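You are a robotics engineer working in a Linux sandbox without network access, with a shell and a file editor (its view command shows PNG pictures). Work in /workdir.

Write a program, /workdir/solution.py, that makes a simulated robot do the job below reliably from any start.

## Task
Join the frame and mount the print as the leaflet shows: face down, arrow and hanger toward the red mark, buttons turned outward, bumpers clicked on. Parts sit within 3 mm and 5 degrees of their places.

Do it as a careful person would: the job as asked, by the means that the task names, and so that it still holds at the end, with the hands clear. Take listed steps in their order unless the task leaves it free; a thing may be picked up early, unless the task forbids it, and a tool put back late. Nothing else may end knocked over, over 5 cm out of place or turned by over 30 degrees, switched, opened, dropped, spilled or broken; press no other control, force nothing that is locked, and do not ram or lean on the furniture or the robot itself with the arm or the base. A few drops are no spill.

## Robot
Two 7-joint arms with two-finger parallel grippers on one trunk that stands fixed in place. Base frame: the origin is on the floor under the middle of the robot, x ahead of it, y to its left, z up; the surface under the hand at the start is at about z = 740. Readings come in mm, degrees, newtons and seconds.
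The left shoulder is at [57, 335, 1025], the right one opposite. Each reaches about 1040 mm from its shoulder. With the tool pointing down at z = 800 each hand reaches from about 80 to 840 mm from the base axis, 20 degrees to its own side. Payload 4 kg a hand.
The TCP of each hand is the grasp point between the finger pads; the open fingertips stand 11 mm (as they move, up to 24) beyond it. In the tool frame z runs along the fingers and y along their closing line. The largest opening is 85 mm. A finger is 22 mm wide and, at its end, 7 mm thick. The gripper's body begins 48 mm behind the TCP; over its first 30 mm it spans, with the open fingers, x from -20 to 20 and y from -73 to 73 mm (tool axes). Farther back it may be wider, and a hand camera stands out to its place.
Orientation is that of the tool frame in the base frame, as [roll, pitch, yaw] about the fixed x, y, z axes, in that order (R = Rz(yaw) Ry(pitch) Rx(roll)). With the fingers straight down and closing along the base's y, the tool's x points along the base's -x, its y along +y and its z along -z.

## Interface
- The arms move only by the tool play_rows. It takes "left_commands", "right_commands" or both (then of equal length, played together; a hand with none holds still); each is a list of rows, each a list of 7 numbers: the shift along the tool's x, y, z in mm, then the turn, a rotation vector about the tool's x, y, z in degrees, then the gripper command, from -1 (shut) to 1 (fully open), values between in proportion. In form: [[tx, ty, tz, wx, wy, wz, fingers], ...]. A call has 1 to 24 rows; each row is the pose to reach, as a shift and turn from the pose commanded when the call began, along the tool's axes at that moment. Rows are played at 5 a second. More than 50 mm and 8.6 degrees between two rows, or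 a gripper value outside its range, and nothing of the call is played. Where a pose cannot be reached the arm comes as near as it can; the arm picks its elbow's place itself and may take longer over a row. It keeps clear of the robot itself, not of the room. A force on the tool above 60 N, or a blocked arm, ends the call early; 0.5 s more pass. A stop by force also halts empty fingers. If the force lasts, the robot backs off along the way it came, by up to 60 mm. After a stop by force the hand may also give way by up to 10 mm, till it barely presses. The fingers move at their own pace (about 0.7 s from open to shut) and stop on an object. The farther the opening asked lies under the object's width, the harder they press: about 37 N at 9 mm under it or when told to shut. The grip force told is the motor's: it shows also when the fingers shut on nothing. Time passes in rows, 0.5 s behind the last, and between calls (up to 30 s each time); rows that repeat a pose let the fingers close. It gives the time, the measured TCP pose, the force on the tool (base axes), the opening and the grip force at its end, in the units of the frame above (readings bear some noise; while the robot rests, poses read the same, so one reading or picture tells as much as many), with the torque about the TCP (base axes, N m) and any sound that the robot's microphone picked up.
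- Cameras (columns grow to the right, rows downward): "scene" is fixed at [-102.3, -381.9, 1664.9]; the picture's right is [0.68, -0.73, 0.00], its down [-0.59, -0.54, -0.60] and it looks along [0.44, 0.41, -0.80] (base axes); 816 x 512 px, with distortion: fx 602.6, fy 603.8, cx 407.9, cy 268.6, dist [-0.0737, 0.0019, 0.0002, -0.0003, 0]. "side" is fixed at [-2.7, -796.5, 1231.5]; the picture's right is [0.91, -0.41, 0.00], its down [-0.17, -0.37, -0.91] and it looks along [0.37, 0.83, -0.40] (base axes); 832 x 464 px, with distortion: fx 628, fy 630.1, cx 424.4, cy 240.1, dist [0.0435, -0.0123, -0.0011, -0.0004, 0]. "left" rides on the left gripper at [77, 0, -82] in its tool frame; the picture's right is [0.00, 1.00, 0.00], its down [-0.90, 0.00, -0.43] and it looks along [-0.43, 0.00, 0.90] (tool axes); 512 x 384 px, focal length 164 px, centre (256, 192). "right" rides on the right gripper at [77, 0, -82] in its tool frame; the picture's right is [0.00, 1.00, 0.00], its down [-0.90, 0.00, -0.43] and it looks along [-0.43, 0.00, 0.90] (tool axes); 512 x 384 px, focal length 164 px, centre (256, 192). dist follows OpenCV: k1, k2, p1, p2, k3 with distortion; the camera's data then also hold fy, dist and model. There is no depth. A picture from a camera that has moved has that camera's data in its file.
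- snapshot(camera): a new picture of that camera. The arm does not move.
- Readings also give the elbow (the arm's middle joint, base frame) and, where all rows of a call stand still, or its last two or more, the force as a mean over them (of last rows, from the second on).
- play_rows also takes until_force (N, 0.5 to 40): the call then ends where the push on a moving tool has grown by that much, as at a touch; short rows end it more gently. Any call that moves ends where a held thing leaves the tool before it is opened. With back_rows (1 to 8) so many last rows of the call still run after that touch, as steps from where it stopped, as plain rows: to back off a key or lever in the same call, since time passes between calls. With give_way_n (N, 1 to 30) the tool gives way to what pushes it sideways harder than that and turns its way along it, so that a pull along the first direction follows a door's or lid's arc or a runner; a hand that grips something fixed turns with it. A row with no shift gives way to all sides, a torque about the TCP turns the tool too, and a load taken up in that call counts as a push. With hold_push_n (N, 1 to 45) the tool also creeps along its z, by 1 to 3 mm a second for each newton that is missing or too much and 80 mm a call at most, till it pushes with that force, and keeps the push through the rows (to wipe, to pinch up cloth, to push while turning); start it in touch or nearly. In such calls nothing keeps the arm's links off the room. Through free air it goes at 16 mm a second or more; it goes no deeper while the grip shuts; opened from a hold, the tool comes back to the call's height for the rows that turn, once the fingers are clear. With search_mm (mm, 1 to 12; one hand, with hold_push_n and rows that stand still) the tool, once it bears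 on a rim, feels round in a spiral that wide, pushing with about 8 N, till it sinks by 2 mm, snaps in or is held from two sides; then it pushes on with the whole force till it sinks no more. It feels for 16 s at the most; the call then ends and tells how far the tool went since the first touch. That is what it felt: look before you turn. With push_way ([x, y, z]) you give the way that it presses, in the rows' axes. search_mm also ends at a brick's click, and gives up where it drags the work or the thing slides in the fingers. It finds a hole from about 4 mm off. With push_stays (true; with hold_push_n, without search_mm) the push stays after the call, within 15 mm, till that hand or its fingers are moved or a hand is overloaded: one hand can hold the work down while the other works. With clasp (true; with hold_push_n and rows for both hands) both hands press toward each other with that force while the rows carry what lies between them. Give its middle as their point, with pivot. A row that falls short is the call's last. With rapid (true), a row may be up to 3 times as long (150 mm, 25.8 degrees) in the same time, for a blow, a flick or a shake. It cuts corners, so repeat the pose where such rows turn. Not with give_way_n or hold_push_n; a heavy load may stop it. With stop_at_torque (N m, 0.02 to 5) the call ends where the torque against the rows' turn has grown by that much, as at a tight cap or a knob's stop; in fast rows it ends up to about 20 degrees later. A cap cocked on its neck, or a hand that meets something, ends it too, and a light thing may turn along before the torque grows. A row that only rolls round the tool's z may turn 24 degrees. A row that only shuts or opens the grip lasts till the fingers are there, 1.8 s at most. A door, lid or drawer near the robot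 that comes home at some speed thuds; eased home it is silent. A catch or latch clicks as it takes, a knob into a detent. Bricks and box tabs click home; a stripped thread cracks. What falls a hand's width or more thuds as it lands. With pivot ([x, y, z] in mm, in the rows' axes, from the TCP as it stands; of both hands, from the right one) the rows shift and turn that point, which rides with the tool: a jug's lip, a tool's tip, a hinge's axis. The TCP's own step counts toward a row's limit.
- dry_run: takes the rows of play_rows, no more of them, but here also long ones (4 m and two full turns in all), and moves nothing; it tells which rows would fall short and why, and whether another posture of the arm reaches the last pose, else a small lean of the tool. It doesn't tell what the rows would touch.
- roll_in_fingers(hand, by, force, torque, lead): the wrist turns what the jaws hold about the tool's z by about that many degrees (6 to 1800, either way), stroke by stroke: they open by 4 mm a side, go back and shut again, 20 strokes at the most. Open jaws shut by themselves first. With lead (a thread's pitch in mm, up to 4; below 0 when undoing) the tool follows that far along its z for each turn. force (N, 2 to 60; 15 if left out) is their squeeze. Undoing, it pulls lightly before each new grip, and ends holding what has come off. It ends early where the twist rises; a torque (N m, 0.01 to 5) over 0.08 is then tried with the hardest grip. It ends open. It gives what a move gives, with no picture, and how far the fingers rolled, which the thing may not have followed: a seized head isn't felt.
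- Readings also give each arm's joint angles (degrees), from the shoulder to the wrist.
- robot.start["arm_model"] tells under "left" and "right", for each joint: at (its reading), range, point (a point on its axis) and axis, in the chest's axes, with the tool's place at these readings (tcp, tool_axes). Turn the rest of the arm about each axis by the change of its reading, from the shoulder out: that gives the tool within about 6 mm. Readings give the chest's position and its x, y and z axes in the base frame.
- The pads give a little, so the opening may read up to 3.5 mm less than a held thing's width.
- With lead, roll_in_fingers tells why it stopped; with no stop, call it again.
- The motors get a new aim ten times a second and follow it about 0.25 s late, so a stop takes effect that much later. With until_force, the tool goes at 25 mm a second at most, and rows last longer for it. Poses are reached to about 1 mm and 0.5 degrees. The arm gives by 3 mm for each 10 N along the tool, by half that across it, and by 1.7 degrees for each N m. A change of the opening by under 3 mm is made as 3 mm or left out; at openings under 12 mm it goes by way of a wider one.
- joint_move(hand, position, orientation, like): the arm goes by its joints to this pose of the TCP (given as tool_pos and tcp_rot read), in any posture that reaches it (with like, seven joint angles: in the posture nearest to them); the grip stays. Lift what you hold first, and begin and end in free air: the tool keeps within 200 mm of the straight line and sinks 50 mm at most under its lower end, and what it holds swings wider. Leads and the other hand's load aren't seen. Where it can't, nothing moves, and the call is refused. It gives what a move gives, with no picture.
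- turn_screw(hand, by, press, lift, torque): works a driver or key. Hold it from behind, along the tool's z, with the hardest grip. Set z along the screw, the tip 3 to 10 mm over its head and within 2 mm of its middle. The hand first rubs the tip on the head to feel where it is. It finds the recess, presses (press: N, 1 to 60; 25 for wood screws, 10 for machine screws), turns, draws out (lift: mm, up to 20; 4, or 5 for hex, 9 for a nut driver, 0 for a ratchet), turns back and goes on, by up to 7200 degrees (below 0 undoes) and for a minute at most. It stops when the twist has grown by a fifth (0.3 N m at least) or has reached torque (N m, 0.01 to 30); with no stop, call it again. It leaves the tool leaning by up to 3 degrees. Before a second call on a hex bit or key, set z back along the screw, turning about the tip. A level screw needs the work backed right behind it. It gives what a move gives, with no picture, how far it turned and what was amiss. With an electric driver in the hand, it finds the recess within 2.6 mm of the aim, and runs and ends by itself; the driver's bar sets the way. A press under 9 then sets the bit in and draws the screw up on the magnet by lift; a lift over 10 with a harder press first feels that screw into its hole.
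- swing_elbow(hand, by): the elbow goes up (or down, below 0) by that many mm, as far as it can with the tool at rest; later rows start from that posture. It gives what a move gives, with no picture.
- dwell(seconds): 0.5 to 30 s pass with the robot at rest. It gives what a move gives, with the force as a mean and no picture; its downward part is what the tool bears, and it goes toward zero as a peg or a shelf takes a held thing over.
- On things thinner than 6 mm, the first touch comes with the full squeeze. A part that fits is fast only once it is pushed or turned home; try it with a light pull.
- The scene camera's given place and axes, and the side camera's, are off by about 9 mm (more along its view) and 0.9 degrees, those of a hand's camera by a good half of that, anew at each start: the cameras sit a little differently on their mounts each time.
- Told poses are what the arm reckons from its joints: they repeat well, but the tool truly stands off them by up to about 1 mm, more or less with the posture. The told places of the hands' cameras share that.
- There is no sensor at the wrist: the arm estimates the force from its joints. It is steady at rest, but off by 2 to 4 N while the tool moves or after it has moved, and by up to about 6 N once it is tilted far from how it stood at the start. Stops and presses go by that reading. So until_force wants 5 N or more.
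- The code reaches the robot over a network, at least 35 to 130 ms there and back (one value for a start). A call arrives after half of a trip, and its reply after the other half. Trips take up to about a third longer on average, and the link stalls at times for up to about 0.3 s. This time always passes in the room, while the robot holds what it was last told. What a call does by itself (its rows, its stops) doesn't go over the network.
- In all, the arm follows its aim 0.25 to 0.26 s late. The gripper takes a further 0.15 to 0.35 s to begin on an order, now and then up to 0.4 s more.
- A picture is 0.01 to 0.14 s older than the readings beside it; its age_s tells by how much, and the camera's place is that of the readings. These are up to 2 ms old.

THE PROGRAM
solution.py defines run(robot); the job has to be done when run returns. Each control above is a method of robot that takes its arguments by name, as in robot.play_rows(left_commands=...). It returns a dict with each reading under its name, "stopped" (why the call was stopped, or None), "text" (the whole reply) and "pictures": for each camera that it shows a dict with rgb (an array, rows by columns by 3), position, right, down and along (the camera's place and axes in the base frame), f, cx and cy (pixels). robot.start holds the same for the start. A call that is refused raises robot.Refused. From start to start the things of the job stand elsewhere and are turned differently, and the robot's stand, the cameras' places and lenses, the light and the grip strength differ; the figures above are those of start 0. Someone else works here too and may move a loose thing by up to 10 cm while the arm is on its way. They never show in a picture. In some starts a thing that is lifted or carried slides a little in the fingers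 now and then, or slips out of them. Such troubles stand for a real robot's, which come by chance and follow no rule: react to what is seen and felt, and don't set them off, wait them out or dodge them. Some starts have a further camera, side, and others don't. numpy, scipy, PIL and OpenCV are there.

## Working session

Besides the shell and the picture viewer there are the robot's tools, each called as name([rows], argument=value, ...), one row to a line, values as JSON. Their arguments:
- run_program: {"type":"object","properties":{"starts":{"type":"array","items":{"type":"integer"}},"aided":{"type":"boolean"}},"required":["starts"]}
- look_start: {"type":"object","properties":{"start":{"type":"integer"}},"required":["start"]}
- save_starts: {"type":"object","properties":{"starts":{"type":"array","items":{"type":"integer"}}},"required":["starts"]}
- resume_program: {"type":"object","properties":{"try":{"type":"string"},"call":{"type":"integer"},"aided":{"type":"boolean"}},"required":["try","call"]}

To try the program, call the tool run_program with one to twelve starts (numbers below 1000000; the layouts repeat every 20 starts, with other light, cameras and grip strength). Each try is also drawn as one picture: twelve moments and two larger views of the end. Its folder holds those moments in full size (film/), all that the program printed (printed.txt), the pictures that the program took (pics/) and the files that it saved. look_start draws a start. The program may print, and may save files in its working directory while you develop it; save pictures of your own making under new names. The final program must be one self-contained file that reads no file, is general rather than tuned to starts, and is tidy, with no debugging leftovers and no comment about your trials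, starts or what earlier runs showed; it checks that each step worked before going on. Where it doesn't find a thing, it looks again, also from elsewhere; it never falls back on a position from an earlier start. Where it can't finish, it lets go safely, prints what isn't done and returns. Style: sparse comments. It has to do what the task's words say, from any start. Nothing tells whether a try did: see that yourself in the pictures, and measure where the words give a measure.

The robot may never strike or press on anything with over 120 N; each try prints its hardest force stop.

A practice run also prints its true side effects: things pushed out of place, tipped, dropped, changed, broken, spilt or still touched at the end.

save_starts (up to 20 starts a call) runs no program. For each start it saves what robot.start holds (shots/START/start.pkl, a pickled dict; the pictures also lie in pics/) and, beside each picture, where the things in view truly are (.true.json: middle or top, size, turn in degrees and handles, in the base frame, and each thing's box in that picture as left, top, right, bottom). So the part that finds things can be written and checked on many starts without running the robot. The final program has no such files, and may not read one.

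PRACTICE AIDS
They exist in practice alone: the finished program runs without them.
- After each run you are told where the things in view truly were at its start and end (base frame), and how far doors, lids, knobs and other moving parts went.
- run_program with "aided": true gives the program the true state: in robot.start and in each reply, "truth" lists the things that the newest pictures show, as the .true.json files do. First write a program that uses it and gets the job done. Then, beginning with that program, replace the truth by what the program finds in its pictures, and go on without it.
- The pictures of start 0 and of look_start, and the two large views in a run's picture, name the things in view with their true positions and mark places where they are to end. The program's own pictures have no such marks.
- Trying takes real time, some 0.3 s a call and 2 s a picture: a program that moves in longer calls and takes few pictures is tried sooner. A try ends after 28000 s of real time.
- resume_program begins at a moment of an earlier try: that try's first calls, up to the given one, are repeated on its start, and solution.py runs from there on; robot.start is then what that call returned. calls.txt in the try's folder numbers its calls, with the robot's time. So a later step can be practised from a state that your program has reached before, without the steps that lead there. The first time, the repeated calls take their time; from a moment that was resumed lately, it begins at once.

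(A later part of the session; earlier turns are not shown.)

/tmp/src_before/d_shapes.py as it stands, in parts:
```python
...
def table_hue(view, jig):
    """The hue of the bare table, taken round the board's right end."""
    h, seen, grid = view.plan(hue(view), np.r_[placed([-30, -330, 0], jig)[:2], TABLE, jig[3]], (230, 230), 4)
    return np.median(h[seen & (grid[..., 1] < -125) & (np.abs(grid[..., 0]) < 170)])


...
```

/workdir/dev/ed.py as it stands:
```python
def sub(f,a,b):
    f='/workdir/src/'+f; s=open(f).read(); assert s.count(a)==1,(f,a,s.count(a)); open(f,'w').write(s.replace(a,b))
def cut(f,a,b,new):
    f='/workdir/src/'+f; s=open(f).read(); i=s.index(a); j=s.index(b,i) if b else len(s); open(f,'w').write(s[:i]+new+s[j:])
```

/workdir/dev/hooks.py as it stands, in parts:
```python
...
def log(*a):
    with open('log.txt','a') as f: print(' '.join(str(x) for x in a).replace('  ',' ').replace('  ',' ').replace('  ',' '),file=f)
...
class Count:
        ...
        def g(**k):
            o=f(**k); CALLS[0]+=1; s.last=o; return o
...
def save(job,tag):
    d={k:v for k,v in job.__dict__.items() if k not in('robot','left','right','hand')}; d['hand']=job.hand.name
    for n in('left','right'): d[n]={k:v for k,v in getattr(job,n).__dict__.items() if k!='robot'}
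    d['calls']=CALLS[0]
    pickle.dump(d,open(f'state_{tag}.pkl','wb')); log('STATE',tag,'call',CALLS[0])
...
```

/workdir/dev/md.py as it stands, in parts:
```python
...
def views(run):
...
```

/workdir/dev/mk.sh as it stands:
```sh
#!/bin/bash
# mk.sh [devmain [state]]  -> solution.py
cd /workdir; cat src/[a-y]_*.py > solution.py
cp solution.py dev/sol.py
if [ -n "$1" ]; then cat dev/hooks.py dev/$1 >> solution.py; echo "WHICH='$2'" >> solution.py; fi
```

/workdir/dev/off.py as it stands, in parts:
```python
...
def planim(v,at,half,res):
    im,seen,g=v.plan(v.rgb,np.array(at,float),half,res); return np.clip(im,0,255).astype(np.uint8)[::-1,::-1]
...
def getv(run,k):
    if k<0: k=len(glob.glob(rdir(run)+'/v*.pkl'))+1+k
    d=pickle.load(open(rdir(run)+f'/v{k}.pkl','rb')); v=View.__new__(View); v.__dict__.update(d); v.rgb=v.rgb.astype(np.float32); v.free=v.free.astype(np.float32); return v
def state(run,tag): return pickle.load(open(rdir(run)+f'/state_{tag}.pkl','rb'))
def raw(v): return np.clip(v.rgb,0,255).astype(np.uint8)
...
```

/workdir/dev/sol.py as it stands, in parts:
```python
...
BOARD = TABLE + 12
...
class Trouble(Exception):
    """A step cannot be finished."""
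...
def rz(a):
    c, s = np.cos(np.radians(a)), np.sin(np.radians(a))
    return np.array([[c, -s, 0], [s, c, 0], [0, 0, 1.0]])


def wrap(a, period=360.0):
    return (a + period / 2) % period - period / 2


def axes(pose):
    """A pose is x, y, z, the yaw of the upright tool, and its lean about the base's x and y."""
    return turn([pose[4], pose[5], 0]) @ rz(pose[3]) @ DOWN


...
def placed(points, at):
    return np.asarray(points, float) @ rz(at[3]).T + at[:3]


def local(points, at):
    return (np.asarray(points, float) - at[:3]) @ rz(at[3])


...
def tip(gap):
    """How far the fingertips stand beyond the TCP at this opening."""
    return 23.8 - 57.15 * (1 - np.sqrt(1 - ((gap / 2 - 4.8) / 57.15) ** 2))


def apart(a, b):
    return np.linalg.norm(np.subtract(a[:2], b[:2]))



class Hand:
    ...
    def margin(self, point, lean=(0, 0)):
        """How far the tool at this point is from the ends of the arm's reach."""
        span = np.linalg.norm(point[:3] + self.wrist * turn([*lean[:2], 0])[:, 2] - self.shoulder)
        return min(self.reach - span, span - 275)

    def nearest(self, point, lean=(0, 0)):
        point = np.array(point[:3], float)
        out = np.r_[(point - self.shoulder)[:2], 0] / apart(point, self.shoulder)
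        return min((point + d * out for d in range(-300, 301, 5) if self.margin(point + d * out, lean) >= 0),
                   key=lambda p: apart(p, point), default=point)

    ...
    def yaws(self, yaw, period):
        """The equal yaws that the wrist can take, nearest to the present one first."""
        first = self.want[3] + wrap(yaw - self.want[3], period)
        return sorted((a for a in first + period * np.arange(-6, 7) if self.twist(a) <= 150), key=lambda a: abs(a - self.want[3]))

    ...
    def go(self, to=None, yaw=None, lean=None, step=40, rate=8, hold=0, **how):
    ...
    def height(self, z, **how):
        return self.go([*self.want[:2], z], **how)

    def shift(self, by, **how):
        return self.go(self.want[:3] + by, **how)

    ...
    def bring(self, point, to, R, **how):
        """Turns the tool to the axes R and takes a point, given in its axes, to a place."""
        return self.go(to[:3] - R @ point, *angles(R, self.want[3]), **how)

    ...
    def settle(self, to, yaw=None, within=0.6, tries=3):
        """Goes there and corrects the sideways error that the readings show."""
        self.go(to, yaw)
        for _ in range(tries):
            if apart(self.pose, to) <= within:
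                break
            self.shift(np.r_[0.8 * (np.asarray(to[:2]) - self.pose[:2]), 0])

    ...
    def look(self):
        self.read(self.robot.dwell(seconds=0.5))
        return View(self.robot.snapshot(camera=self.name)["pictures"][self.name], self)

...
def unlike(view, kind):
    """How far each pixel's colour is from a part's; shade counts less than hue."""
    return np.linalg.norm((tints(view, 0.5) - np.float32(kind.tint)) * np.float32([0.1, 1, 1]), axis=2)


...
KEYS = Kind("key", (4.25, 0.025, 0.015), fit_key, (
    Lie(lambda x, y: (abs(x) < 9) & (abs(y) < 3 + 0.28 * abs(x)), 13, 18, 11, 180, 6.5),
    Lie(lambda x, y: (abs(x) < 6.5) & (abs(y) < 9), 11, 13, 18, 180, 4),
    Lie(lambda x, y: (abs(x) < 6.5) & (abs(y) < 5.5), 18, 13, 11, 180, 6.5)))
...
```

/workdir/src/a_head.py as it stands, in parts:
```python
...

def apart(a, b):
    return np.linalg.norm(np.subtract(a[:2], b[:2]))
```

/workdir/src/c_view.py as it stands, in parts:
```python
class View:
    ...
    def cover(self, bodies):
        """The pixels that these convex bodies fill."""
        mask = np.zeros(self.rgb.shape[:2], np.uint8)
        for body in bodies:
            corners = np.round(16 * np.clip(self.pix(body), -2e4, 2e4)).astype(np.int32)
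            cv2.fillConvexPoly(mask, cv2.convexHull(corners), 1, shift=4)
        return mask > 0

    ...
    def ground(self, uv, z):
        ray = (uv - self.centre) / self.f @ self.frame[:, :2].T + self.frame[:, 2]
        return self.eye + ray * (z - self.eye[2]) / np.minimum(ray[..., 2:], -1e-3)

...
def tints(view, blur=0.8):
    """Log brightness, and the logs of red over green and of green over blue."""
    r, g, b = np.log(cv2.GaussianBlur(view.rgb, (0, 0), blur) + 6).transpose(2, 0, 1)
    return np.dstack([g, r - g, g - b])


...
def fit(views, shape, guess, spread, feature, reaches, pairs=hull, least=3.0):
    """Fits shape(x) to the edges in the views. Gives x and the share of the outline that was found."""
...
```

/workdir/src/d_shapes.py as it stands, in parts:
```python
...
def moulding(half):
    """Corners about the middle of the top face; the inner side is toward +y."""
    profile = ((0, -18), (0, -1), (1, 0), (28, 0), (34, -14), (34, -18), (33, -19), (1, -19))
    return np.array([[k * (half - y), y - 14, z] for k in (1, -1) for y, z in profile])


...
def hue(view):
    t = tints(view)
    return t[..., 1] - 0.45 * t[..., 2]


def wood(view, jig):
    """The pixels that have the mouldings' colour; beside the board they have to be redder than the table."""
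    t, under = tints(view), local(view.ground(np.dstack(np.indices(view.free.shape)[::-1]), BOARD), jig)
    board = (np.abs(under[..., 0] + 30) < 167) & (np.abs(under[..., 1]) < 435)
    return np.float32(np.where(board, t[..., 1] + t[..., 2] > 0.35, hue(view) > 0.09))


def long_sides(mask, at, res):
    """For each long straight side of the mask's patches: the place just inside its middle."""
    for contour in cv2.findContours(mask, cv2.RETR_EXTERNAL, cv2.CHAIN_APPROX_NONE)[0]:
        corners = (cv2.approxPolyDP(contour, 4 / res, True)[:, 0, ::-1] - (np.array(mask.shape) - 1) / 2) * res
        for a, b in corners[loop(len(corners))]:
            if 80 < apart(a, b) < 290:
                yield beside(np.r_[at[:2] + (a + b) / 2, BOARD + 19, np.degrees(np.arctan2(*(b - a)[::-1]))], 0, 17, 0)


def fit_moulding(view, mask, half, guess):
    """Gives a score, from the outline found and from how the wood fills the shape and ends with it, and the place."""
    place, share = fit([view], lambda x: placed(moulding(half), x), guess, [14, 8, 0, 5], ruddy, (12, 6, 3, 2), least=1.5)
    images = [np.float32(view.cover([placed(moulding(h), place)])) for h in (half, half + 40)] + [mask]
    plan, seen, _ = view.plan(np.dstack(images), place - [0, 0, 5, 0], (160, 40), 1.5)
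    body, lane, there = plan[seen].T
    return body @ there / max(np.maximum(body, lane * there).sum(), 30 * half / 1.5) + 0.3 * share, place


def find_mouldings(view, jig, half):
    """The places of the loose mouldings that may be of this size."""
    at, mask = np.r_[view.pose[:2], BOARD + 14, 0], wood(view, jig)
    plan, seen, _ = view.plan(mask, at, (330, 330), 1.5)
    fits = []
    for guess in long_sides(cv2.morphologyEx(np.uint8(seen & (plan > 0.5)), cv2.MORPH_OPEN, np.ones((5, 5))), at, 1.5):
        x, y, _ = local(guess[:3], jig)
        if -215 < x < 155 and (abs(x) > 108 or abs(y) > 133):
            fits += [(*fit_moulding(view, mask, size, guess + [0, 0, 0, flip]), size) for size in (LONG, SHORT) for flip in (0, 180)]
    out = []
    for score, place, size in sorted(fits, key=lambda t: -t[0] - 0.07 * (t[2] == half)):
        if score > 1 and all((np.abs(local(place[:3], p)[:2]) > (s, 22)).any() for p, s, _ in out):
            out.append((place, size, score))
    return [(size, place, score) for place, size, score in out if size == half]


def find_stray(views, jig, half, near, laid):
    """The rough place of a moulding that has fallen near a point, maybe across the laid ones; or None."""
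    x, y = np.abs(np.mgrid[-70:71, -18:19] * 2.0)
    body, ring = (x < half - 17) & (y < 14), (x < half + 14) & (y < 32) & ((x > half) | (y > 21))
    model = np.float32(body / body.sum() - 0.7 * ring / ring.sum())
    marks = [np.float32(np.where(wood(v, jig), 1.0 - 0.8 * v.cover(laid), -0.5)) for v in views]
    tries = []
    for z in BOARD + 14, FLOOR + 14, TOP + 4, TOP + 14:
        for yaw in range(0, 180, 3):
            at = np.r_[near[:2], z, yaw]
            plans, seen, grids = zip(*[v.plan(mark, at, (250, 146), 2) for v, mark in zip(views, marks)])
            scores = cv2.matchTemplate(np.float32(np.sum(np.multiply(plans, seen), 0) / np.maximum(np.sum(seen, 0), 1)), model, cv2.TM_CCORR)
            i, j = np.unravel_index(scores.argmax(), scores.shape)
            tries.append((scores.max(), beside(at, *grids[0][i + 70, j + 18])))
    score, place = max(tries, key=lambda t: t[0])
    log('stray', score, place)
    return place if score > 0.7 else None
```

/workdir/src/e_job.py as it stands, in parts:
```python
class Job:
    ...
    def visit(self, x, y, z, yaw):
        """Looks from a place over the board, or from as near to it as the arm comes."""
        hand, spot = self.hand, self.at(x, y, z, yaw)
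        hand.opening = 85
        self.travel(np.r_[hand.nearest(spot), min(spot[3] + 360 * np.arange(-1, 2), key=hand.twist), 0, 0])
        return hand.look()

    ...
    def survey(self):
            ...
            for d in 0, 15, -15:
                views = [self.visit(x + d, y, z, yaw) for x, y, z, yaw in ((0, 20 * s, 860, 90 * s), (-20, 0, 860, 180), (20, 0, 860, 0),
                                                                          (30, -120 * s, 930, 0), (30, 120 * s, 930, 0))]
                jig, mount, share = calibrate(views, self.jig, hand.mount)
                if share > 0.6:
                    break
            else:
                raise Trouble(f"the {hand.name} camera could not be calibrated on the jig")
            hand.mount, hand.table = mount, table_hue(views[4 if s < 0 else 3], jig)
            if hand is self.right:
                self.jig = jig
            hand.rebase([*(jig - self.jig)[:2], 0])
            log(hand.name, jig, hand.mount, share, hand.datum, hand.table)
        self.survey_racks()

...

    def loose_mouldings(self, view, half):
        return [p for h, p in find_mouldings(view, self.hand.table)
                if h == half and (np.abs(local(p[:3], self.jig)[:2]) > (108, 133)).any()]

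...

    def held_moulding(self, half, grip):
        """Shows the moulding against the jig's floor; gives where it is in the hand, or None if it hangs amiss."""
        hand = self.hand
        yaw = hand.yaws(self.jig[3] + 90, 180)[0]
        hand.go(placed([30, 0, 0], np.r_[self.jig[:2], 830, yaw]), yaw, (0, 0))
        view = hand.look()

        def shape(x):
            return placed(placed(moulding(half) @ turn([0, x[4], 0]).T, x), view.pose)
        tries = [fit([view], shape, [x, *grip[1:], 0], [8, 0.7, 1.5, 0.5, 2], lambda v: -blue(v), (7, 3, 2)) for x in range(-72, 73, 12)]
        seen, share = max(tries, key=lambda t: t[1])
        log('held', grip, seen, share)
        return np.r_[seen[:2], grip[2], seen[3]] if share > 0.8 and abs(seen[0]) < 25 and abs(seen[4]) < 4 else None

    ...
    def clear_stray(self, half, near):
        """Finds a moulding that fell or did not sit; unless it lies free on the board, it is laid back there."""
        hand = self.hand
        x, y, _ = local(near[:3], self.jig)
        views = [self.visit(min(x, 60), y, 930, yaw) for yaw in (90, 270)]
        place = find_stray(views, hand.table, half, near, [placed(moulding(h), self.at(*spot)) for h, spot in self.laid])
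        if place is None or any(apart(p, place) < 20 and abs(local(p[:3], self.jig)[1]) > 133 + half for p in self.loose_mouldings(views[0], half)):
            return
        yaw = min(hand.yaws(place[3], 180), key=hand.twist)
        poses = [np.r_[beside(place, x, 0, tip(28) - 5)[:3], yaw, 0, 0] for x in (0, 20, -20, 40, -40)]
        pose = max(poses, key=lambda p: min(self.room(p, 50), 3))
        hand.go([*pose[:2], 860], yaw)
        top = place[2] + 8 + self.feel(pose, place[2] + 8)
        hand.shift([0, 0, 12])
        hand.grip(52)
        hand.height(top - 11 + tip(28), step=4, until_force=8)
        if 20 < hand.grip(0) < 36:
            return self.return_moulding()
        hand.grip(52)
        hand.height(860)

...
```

View /workdir/view/a.png

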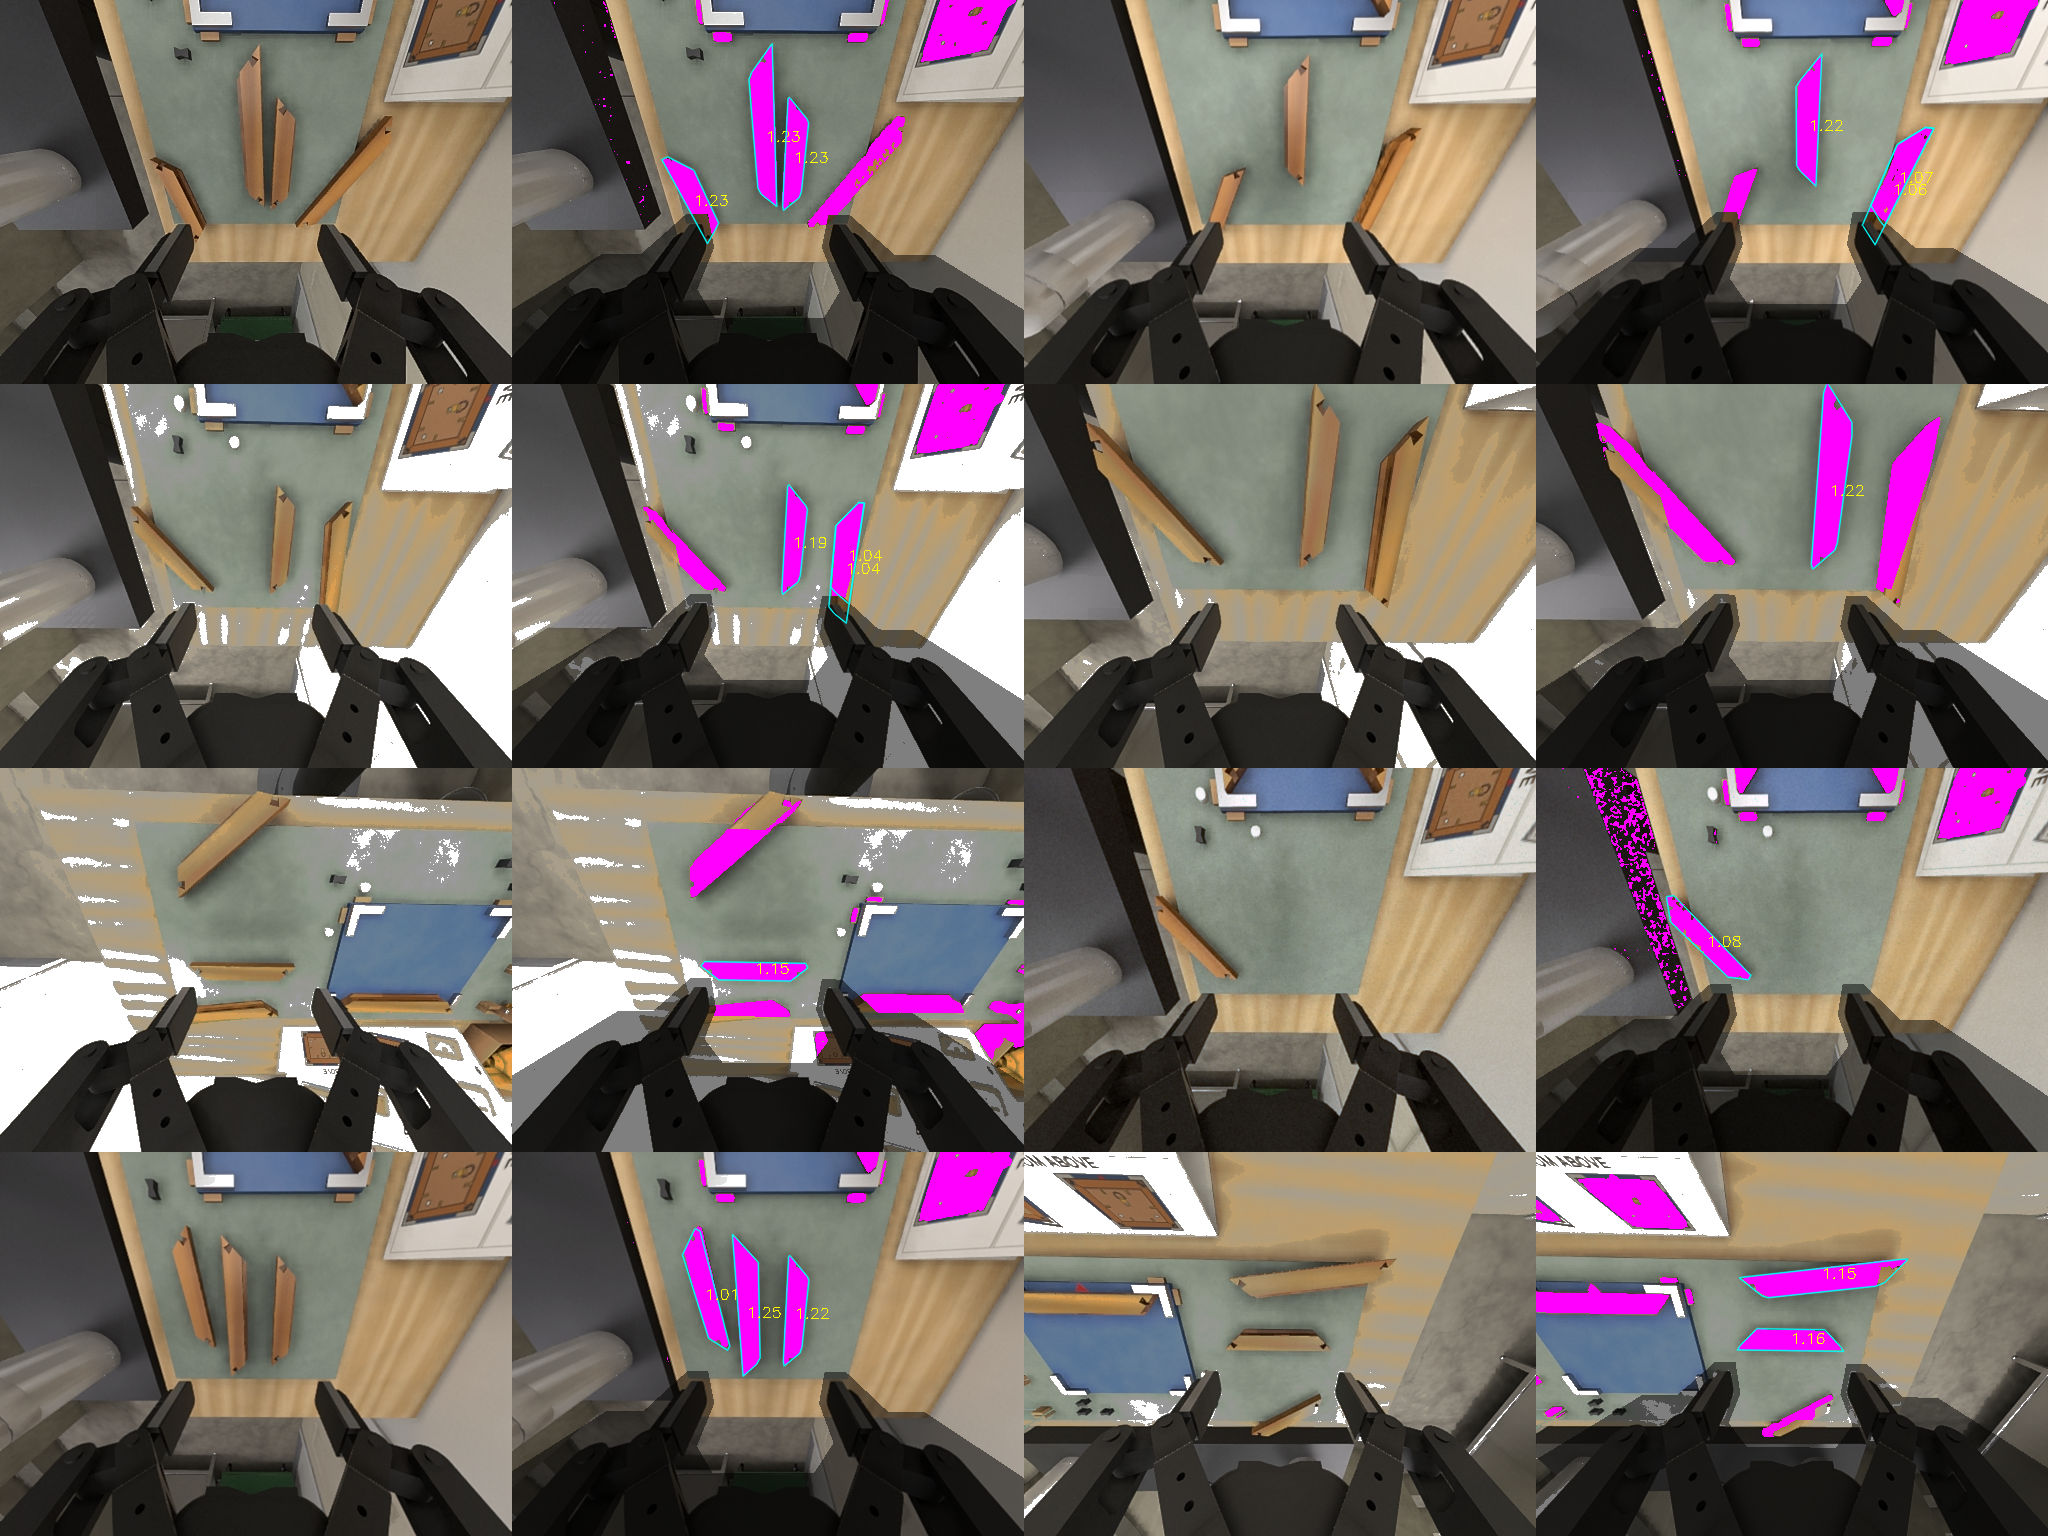

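```bash
cd /workdir/dev; python3 - <<'E'
from ed import *
cut('d_shapes.py','def wood(','def long_sides','''def wood(view, jig):
    """1 where a pixel has the mouldings' colour and -1 where not. Beside the board, on the table's wood, that is less sure."""
    t, under = tints(view), local(view.ground(np.dstack(np.indices(view.free.shape)[::-1]), BOARD), jig)
    board = (np.abs(under[..., 0] + 30) < 167) & (np.abs(under[..., 1]) < 435)
    return np.float32(np.where(board, np.sign(t[..., 1] + t[..., 2] - 0.35), np.where((hue(view) > 0.09) & (t[..., 0] > 3.5), 1, -0.25)))


''')
cut('d_shapes.py','def fit_moulding(','def find_mouldings','''def fit_moulding(view, mask, half, guess):
    """Gives a score, from the outline found and from how the wood fills the shape and ends with it, and the place."""
    def shape(x):
        return placed(moulding(half), x)

    place, _ = fit([view], shape, guess, [14, 8, 0, 5], lambda v: mask, (14, 7, 3), least=0.5)
    place, share = fit([view], shape, place, [3, 2, 0, 1.5], ruddy, (3, 2), least=1.5)
    covers = [view.cover([placed(moulding(h), place)]) for h in (half, half + 40)]
    plan, seen, _ = view.plan(np.float32(np.dstack([*covers, mask])), place - [0, 0, 5, 0], (160, 40), 1.5)
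    body, lane, there = plan[seen].T
    right, wrong = body @ there.clip(0), (lane - body) @ there.clip(0) + body @ (-there).clip(0)
    return right / max(right + wrong, 16 * half) + 0.3 * share, place


''')
sub('d_shapes.py','(plan > 0.5)','(plan > 0)')
sub('d_shapes.py','np.where(wood(v, jig), 1.0','np.where(wood(v, jig) > 0, 1.0')
E
./mk.sh none.py; export OMP_NUM_THREADS=1; cp o0.txt p0.txt; cp o1.txt p1.txt; python3 md.py 0 > o0.txt & python3 md.py 1 > o1.txt; wait; cat o0.txt o1.txt | sed 's/ [0-9]s / /' | grep -vE "^(31 (2[5-7]|3[1-4])|28 2[4-8]|25 2[0-2])" | sed -E 's/ [Ls]1\.2[0-9]( |$)/ +\1/g;s/ [Ls]1\.2[0-9]( |$)/ +\1/g' | paste -sd';' | fold -w 220
```

```text
22 18 959  + + s1.28(L 23,-4,-1) + +;22 19 834  + s1.29(L 24,-4,-0) + s1.02(s -16,-2,-0);22 21 959  + s1.27(L 24,-4,-1) + +;22 22 899  + + +;22 23 835  + +;22 25 958  + +;22 26 835  + +;22 28 959  +;22 29 834  +;25 18 95
9  + L1.11(L 17,-2,0) + +;25 19 835  + L1.01(L -65,-1,0) s1.17 s1.05(L -65,-1,0);25 24 960  + + +;25 25 834  +;25 27 959  + +;25 28 835  +;25 30 959  +;25 31 834  +;28 18 960  + + + +;28 19 835  + L1.27(s -25,-3,-0) + + 
+;28 20 834  L1.25(L 27,11,-0) L1.05(L -12,-1,-0) s1.12(L -24,-1,0);28 21 899  L1.24(L 27,11,-0) + + +;28 22 834  + L1.19(s 31,-1,-0) s1.19(s 30,-1,-0) s1.18(L 2,10,-1);28 23 939  + L1.21(L 27,10,-0) L1.19(s -26,-1,-0) +
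 s1.19;31 18 960  + + + +;31 19 835  + + s1.01(s -20,-2,0);31 21 959  + + +;31 22 834  L1.26(s 17,39,-0) L1.26(s -7,-7,0) s1.27(s -7,-7,0);31 23 899  L1.20(L 17,-39,-0) + +;31 24 834  L1.25(s -7,-6,0) L1.24(s 16,40,-0) s
1.27(s -1,-6,0) +;31 28 939  L1.26(s 16,40,-1) L1.21(s 16,-5,2) s1.20(s -8,-6,2) s1.18;31 29 939  L1.14(L 17,-39,-1) + +;31 30 959  L1.27(L 18,-40,-0) +;37 18 959  + L1.22(L -3,-4,1) + s1.21(L 26,-3,0) s1.00(s -10,-2,0);
37 19 834  + s1.10 s1.02(s 15,-3,-0);37 21 958  L1.17 + s1.11(L 25,-1,-1) s1.03(s -8,-3,0);37 22 898  L1.11 + s1.10;37 23 939  L1.22(L 3,-4,0) s1.18;37 24 939  L1.08 s1.17 s1.08(L 25,-4,1);37 25 959  L1.13 s1.18 s1.11(L 
24,-2,0);77 18 959  + + + +;77 19 834  + + s1.19 s1.04(s 15,-2,0);77 21 959  + + +;77 22 899  + + s1.06(s -12,-3,0);77 23 939  + + s1.13(s 6,-3,0);77 24 834  + s1.19;77 26 959  + +;77 27 834  L1.15(s -8,-4,1) + s1.13(s -
6,-4,1);77 29 959  +;77 30 834  +;21 19 822  s1.28(L 25,-5,-0) +;21 22 823  + +;30 19 822  + s1.25(L 25,-3,0);30 20 822 ;24 18 959  + + L1.25(s -25,-2,0) + +;24 19 834  + s1.27(L 24,-1,-0) +;24 21 960  + L1.23(s -25,-2,-
0) + +;24 22 834  + + s1.03(s -22,-3,0);24 24 959  L1.24(s -25,-3,-0) + +;24 25 834  + s1.07(s 16,-3,-0);24 27 960  L1.25(s -25,-2,-0) +;24 28 835  +;24 31 959  L1.26(s -25,-3,-0) +;24 32 835  +;24 34 929 ;24 35 929 ;24 
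36 960  L1.25(s -25,-5,-0) +;24 37 834  s1.25(s 0,-6,-1);26 18 959  + + + +;26 19 835  + + L1.25(s 25,-3,0) + s1.20(L -25,-2,-0);26 21 960  + + +;26 22 836  + s1.08(s 8,-3,0);26 24 959  + +;26 25 835  +;26 27 958  +;26 2
8 898  +;26 29 939  +;26 30 938  +;26 31 959  L1.28(s -25,-3,0) +;29 18 960  + + + s1.25(L -26,-2,0) +;29 19 835  + + s1.19;29 21 959  + + s1.24(L -26,-2,0) +;29 22 900  + + +;29 23 835  + +;29 25 959  + +;29 26 835  + +
;29 28 960  +;29 29 900  +;29 30 939  +;29 31 939  +;29 32 959 ;35 18 959  + L1.15(L -2,-1,3) + + s1.15(L 23,1,3);35 19 835  + L1.04(L 38,6,-178) + s1.05(L 12,5,-178);35 20 834  + L1.10(L 2,1,-176) + + s1.12(L 7,2,-176);
35 22 959  L1.15(L -1,-1,3) + s1.15(L 23,1,3);35 23 900  L1.12(L -5,0,4) + s1.14;35 24 836  L1.18(L -3,-4,1) L1.11(s 20,-0,1) + s1.07(s 24,-0,0);35 26 960  +;35 27 834  +;35 29 960 ;35 30 900  s1.12(s -3,-2,2);35 31 940 
 L1.22(s -26,-2,1) +;35 32 940  +;35 33 959 ;43 18 960  + s1.27(L 23,-3,-0) s1.25(s 3,-4,-0) +;43 19 835  + s1.28(L 24,-4,-0) +;43 20 834  L1.27(L -16,23,1) s1.27(L 24,-4,0) s1.06(s -13,-4,-0);43 21 834  L1.26(L -16,23,1
) + s1.24(L 24,-3,-0) +;43 23 958  s1.27(L 23,-4,-0) + +;43 24 899  + L1.19(s -24,-3,0) + +;43 25 834  + +;43 27 959  + +;43 28 835  + +;43 30 958  +;43 31 834  +;80 18 959  + + + s1.10;80 19 834  + L1.18 + s1.02(s 19,-2
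,0);80 21 959  + + s1.10;80 22 835  + + s1.02(s -19,-1,0);80 24 959  + s1.13;80 25 834  + +;80 27 959  s1.13;80 28 835  +;23 19 822 ;23 20 822  s1.30;23 21 822  s1.29(L 24,-6,0) +;32 19 822 ;32 20 822  L1.28(L -33,-1,-1)
 s1.27(L -22,-1,-0)
```

```bash
cd /workdir/dev; python3 - <<'E'
from ed import *
sub('d_shapes.py','''for p, s, _ in out):
            out.append((place, size, score))
    return [(size, place, score) for place, size, score in out if size == half]''','''for p, s in out):
            out.append((place, size))
    return [place for place, size in out if size == half]''')
sub('e_job.py','''            hand.mount, hand.table = mount, table_hue(views[4 if s < 0 else 3], jig)
''','''            hand.mount = mount
''')
sub('e_job.py',', hand.datum, hand.table)',', hand.datum)')
sub('e_job.py','find_stray(views, hand.table,','find_stray(views, self.jig,')
sub('e_job.py','self.loose_mouldings(views[0], half)','find_mouldings(views[0], self.jig, half)')
cut('e_job.py','    def loose_mouldings','    def held_moulding','''    def sighted_mouldings(self, half, goal):
        """Looks over the board's right end from one spot after another; the handiest mouldings come first."""
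        hand = self.hand
        for spot in (-30, -320, 960, 90 * hand.side), (-30, -400, 920, 90 * hand.side), (60, -300, 940, 180), (-60, -280, 940, 0), (0, -180, 960, 270):
            found = find_mouldings(self.visit(*spot), self.jig, half)
            yield from sorted(found, key=lambda p: abs(wrap(p[3] - goal[3])) / 20 - min(hand.margin(p + [0, 0, 45, 0]), 40))

    def slide_moulding(self, place, way):
        """Draws a moulding along the board under the shut fingertips; the hand leans as far as the reach needs."""
        hand = self.hand
        out = np.r_[0, 0, 0, np.degrees(np.arctan2(*(place - np.r_[hand.shoulder, 0])[1::-1]))]
        lean = max((rz(out[3])[:2, 1] * a for a in sorted(range(-30, 31, 3), key=abs)), key=lambda l: min(hand.margin(place + [0, 0, 30, 0], l), 0))
        hand.opening = 0
        hand.go(hand.nearest([*place[:2], 845]), hand.yaws(out[3], 180)[0])
        point = np.array([11 * np.sign(axes([0, 0, 0, hand.want[3], *lean])[2, 0]) * -1, 0, tip(0)])
        R = axes([0, 0, 0, hand.want[3], *lean])
        hand.bring(point, place[:3] + [0, 0, 20], R)
        hand.bring(point, place[:3] - [0, 0, 6], R, step=3, until_force=6)
        log('slide', place, way, lean, hand.pose[:3] + R @ point - place[:3], hand.force)
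        hand.shift([*way[:2], -0.5], step=6, bears=True)
        log('slid', hand.force)
        hand.shift([0, 0, 40])

    def take_moulding(self, half, goal):
        """Lifts a moulding; gives its place from the tool, and the tool's yaw at the goal."""
        hand = self.hand
        for place in self.sighted_mouldings(half, goal):
            blocked = False
            for _ in range(7):
                swing = wrap(goal[3] - place[3])
                plans = [(place[3] + 180 * k, place[3] + 180 * k + s) for k in range(-4, 5) for s in (swing, swing - 360, swing + 360)]
                start, end = min(plans, key=lambda p: max(map(hand.twist, p)) + 0.1 * abs(p[0] - p[1]))
                hand.opening = 85
                hand.go(hand.nearest([*place[:2], 835]), start, (0, 0))
                view = hand.look()
                before, place = place, min(find_mouldings(view, self.jig, half), key=lambda p: apart(p, place), default=None)
                log('moulding', before, place)
                if place is None:
                    break
                if apart(place, before) > 8 or abs(wrap(place[3] - before[3])) > 5:
                    blocked = False
                elif hand.margin(place + [0, 0, 45, 0]) < -15:
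                    self.slide_moulding(place, 1.2 * (hand.nearest(place + [0, 0, 45, 0]) - place[:3]))
                elif blocked:
                    off, _, grid = view.plan(np.abs(hue(view) + 0.11), place, (16, 50), 2)
                    self.slide_moulding(place, -15 * rz(place[3])[:, 1] * np.sign(np.sum(off * grid[..., 1] * (np.abs(grid[..., 1]) > 20))))
                else:
                    grip = self.lift_moulding(place, start + wrap(place[3] - start, 180))
                    if grip is not None:
                        return grip, end + wrap(place[3] - before[3])
                    blocked = True
        raise Trouble("a moulding was not found")

    def lift_moulding(self, place, yaw):
        hand = self.hand
        hand.opening = 42
        hand.settle([*place[:2], place[2] + tip(42) + 6], yaw)
        held = not hand.height(BOARD + 7.5 + tip(28), step=4, until_force=8) and 23 < hand.grip(0) < 30
        grip = np.r_[local(place[:3], hand.pose), wrap(place[3] - hand.pose[3])]
        if held:
            self.origin = place
        else:
            hand.grip(42)
        hand.height(830)
        return grip if held else None

''')
E
cat none.py; ls *.py | tr '\n' ' '; grep STATE ../runs/040_start31/log.txt ../runs/040_start29/log.txt
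```

```text
all1.py b1.py b2.py base0.py ed.py fk.py hooks.py k1.py k2.py k3.py m1.py m2.py m3.py m4.py md.py none.py off.py old.py pd.py q1.py q10.py q2.py q3.py q4.py q5.py q6.py q7.py q8.py q9.py rk.py s1.py s2.py sol.py st.py summ.py t1.py t2.py t3.py t4.py t5.py tb1.py vis0.py vw.py ../runs/040_start31/log.txt:STATE 9 call 67
../runs/040_start29/log.txt:STATE 9 call 67
```

```bash
cd /workdir/dev; python3 - <<'E'
from ed import *
cut('e_job.py','        out = np.r_[0, 0, 0, np.degrees','        hand.bring(point, place[:3] + [0, 0, 20], R)','''        out = bearing(hand.shoulder, place)
        lean = max((rz(out)[:2, 1] * a for a in sorted(range(-30, 31, 3), key=abs)), key=lambda by: min(hand.margin(place + [0, 0, 30, 0], by), 0))
        hand.opening = 0
        hand.go(hand.nearest([*place[:2], 845]), hand.yaws(out + 180, 360)[0])
        R = axes([0, 0, 0, hand.want[3], *lean])
        point = np.array([-11 * np.sign(R[2, 0]), 0, tip(0)])
''')
sub('a_head.py','''def apart(a, b):''','''def bearing(a, b):
    return np.degrees(np.arctan2(b[1] - a[1], b[0] - a[0]))


def apart(a, b):''')
sub('d_shapes.py','np.degrees(np.arctan2(*(b - a)[::-1]))','bearing(a, b)')
E
./mk.sh none.py; sed -n '/STATE 8/,$p' ../runs/040_start24/log.txt | grep -E "VIEW|specks|examined|plan|grip " | sed 's/array//g' | cut -c1-230 | tail -48
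```

```text
VIEW 79 right [398.13 80.68 903.6 0.4 0.1 -0.3 ]
specks [([266.75, 307.36, 752. , 0.69])]
VIEW 80 right [397.84 220.1 904.73 0.4 -0.1 -0.1 ]
specks [([266.05, 304.13, 752. , 1. ])]
VIEW 81 right [320.63 250.64 822.73 -44.7 0.28 0. ]
examined [266.05 304.13 752. ] 0.453149 [267.81 302.5 752. 160. ] 0
VIEW 82 right [417.97 151.96 904.73 -89.8 -0.1 -0. ]
specks [([263.97, 303.68, 752. , 0.9 ])]
VIEW 83 right [416.77 221.56 904.03 -89.8 -0.1 -0. ]
specks [([264.21, 302.24, 752. , 0.93])]
VIEW 84 right [ 419.01 62.27 904.14 -269.9 0.4 -0.1 ]
specks []
VIEW 85 right [328.05 151.69 904.56 0.3 0.2 0.1 ]
specks [([268.61, 305.13, 752. , 0.89])]
VIEW 86 right [ 478.16 152.17 904.03 -179.9 -0. 0.1 ]
specks []
VIEW 87 right [ 418.71 -98.7 904.7 -269.5 0. -0.2 ]
specks []
VIEW 88 left [357.17 430.89 958.36 0.2 -0. 0.1 ]
specks [([267.45, 299.31, 752. , 1. ])]
VIEW 89 left [435.91 432.09 958.3 180.1 -0. -0. ]
specks []
VIEW 90 right [ 359.66 -128.5 903.56 -0. -0. 0.1 ]
specks []
VIEW 91 right [398.96 80.8 903.66 -0. -0. 0.1 ]
specks [([266.55, 307.23, 752. , 0.77])]
VIEW 92 right [322.34 252.64 821.94 -44.8 -0.28 -0.28]
examined [266.55 307.23 752. ] 0 None None
VIEW 93 right [397.84 221.47 903.03 0.2 0. -0.1 ]
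specks [([265.54, 304.4 , 752. , 0.99])]
VIEW 94 right [418.86 151.59 903.83 -89.7 0.2 0.1 ]
specks [([263.78, 303.99, 752. , 0.89])]
VIEW 95 right [418.17 221.71 903.17 -89.8 -0.2 -0. ]
specks [([264.58, 302.27, 752. , 0.95])]
VIEW 96 right [ 419.19 62.13 903.8 -269.7 0.3 0. ]
specks []
VIEW 97 right [328.26 151.09 903.96 0.4 -0.1 0.1 ]
specks [([268.3 , 305.26, 752. , 0.83])]
VIEW 98 right [ 477.86 151.57 904.33 -179.8 0.1 0.1 ]
specks []
VIEW 99 right [ 419.34 -98.31 904.57 -269.7 0.2 -0.1 ]
specks []
VIEW 100 left [357.51 431.65 958.3 0.2 -0.1 -0. ]
specks [([267.15, 299.65, 752. , 1. ])]
VIEW 101 left [436.51 431.62 958.1 180.1 0.3 0. ]
specks []
VIEW 102 right [ 359.07 -128.91 903.7 0.4 -0.1 0.3 ]
specks []
```

```bash
cd /workdir/dev; cat > k4.py <<'E'
from off import *
ims=[]
for k in 81,92:
    v=getv((40,24),k); ims.append(raw(v))
    at=np.array([267.5,302,765,160.])
    u=unlike(v,KEYS); g=lambda im: np.dstack([np.clip(im,0,255).astype(np.uint8)]*3)
    ims.append(np.hstack([planim(v,at,(21,21),.125)[:, 40:-40], g(v.plan(u*1000,at,(21,21),.125)[0][::-1,::-1])[:,40:-40]]))
    t=v.plan(tints(v),at,(4,2),.5)[0]; print(np.median(t,(0,1)),np.median(v.plan(tints(v),at,(25,25),.5)[0],(0,1)))
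vw.save('a',vw.grid(ims,2))
print(state((40,24),9)['right']['gain'])
E
python3 k4.py; grep examined ../runs/040_start{24,77,80,43}/log.txt | sed 's/.*runs.040_//;s/.log.txt:examined//' | awk -F']' '{print $1 $2}' | awk '{printf "%s %s; ", $1, $5}'; echo; grep "^button" ../runs/040_start{77,80}/log.txt | cut -d: -f2 | cut -c1-80
```

```text
[4.14 0.04 0.02] [ 4.63 -0.06  0.1 ]
[3.96 0.06 0.03] [ 4.47 -0.05  0.12]
[0.91 1.12 1.28]
start24 0.77645254; start24 0.34810838; start24 0; start24 0.5028403; start24 0.55929565; start24 0; start24 0.488909; start24 0.5307543; start24 0.453149; start24 0; start77 0.85938823; start77 752.; start77 0.48108947; start77 0.48419195; start77 0.6385016; start77 0.8499585; start77 752.; start77 752.; start77 0.9230619; start80 0.7304697; start80 0.75742286; start80 0.7737876; start80 0.84218293; start80 0.33; start80 0.9464378; start80 0.9541632; start43 0.81777257; start43 0.82943887; start43 0.8263221; start43 0.8201577; start43 0.; start43 0.81818455; start43 0.; start43 0.93911254; start43 0.90971357; 
button [-1.1 1.22 0. ] 89.53134415062203 0.6296296296296297
button [-1.4 0.47 0. ] -5.130472883419088 0.6538461538461539
button [0.83 1.22 0. ] 5.442785785119355 0.5925925925925926
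button [1.17 1.34 0. ] 3.982162171702896 0.7037037037037037
button [-0.87 1.28 0. ] 7.404424950582722 0.5185185185185185
button [-0.81 1.52 0. ] 1.8205296125737789 0.5925925925925926
button [-0.81 -0.08 0. ] 90.22213188570834 0.7037037037037037
button [-0.87 0.78 0. ] 1.2421199117104607 0.5925925925925926
button [ 0.86 -0.68 0. ] 87.03010065992913 0.6296296296296297
button [0.85 0.05 0. ] -2.828988188980162 0.5925925925925926
button [0.13 0.39 0. ] 88.92438331489558 0.56
button [ 1.03 -0.63 0. ] 2.419080670430901 0.6296296296296297
button [-0.78 1.52 0. ] 87.39336150462293 0.5555555555555556
button [-0.04 1.02 0. ] 0.08719144988754124 0.5925925925925926
button [-0.87 0.53 0. ] 86.24215675581445 0.7037037037037037
button [0.34 0.72 0. ] -5.400829852340053 0.6538461538461539
button [1.27 1.64 0. ] 4.6708615645028715 0.7307692307692307
button [0.29 2.07 0. ] 1.917416001236262 0.5769230769230769
button [-1.33 -3.72 0. ] 87.45511794498532 0.8888888888888888
button [ 2.4 -1.55 0. ] 1.8699607536472058 0.8518518518518519
button [ 1.2 -2.47 0. ] 91.57924157127763 0.8888888888888888
button [ 1.15 -1.26 0. ] 1.1357353778748802 0.8148148148148148
button [1.92 1.15 0. ] 87.43288093984341 0.7931034482758621
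button [0.9 0.71 0. ] 3.6207234269407707 0.7931034482758621
button [1.43 0.65 0. ] 4.372563073634325 0.6896551724137931
button [ 1.18 -0.17 0. ] 3.7675363374656285 0.7586206896551724
button [ 1.23 -0.44 0. ] 2.9716118642455456 0.6896551724137931
button [1.11 0.27 0. ] 90.03162472522149 0.5555555555555556
button [1.23 0.22 0. ] 6.04736090718751 0.8275862068965517
button [1.2 0.1 0. ] 2.9774835723099216 0.6896551724137931
button [1.13 1.73 0. ] 97.33559413998307 0.7241379310344828
button [1.15 0.72 0. ] -2.3889534266602936 1.0
button [-0.35 1.03 0. ] 91.46502109784177 0.7777777777777778
button [3.72 0.95 0. ] 0.5744030083965583 0.8888888888888888
```

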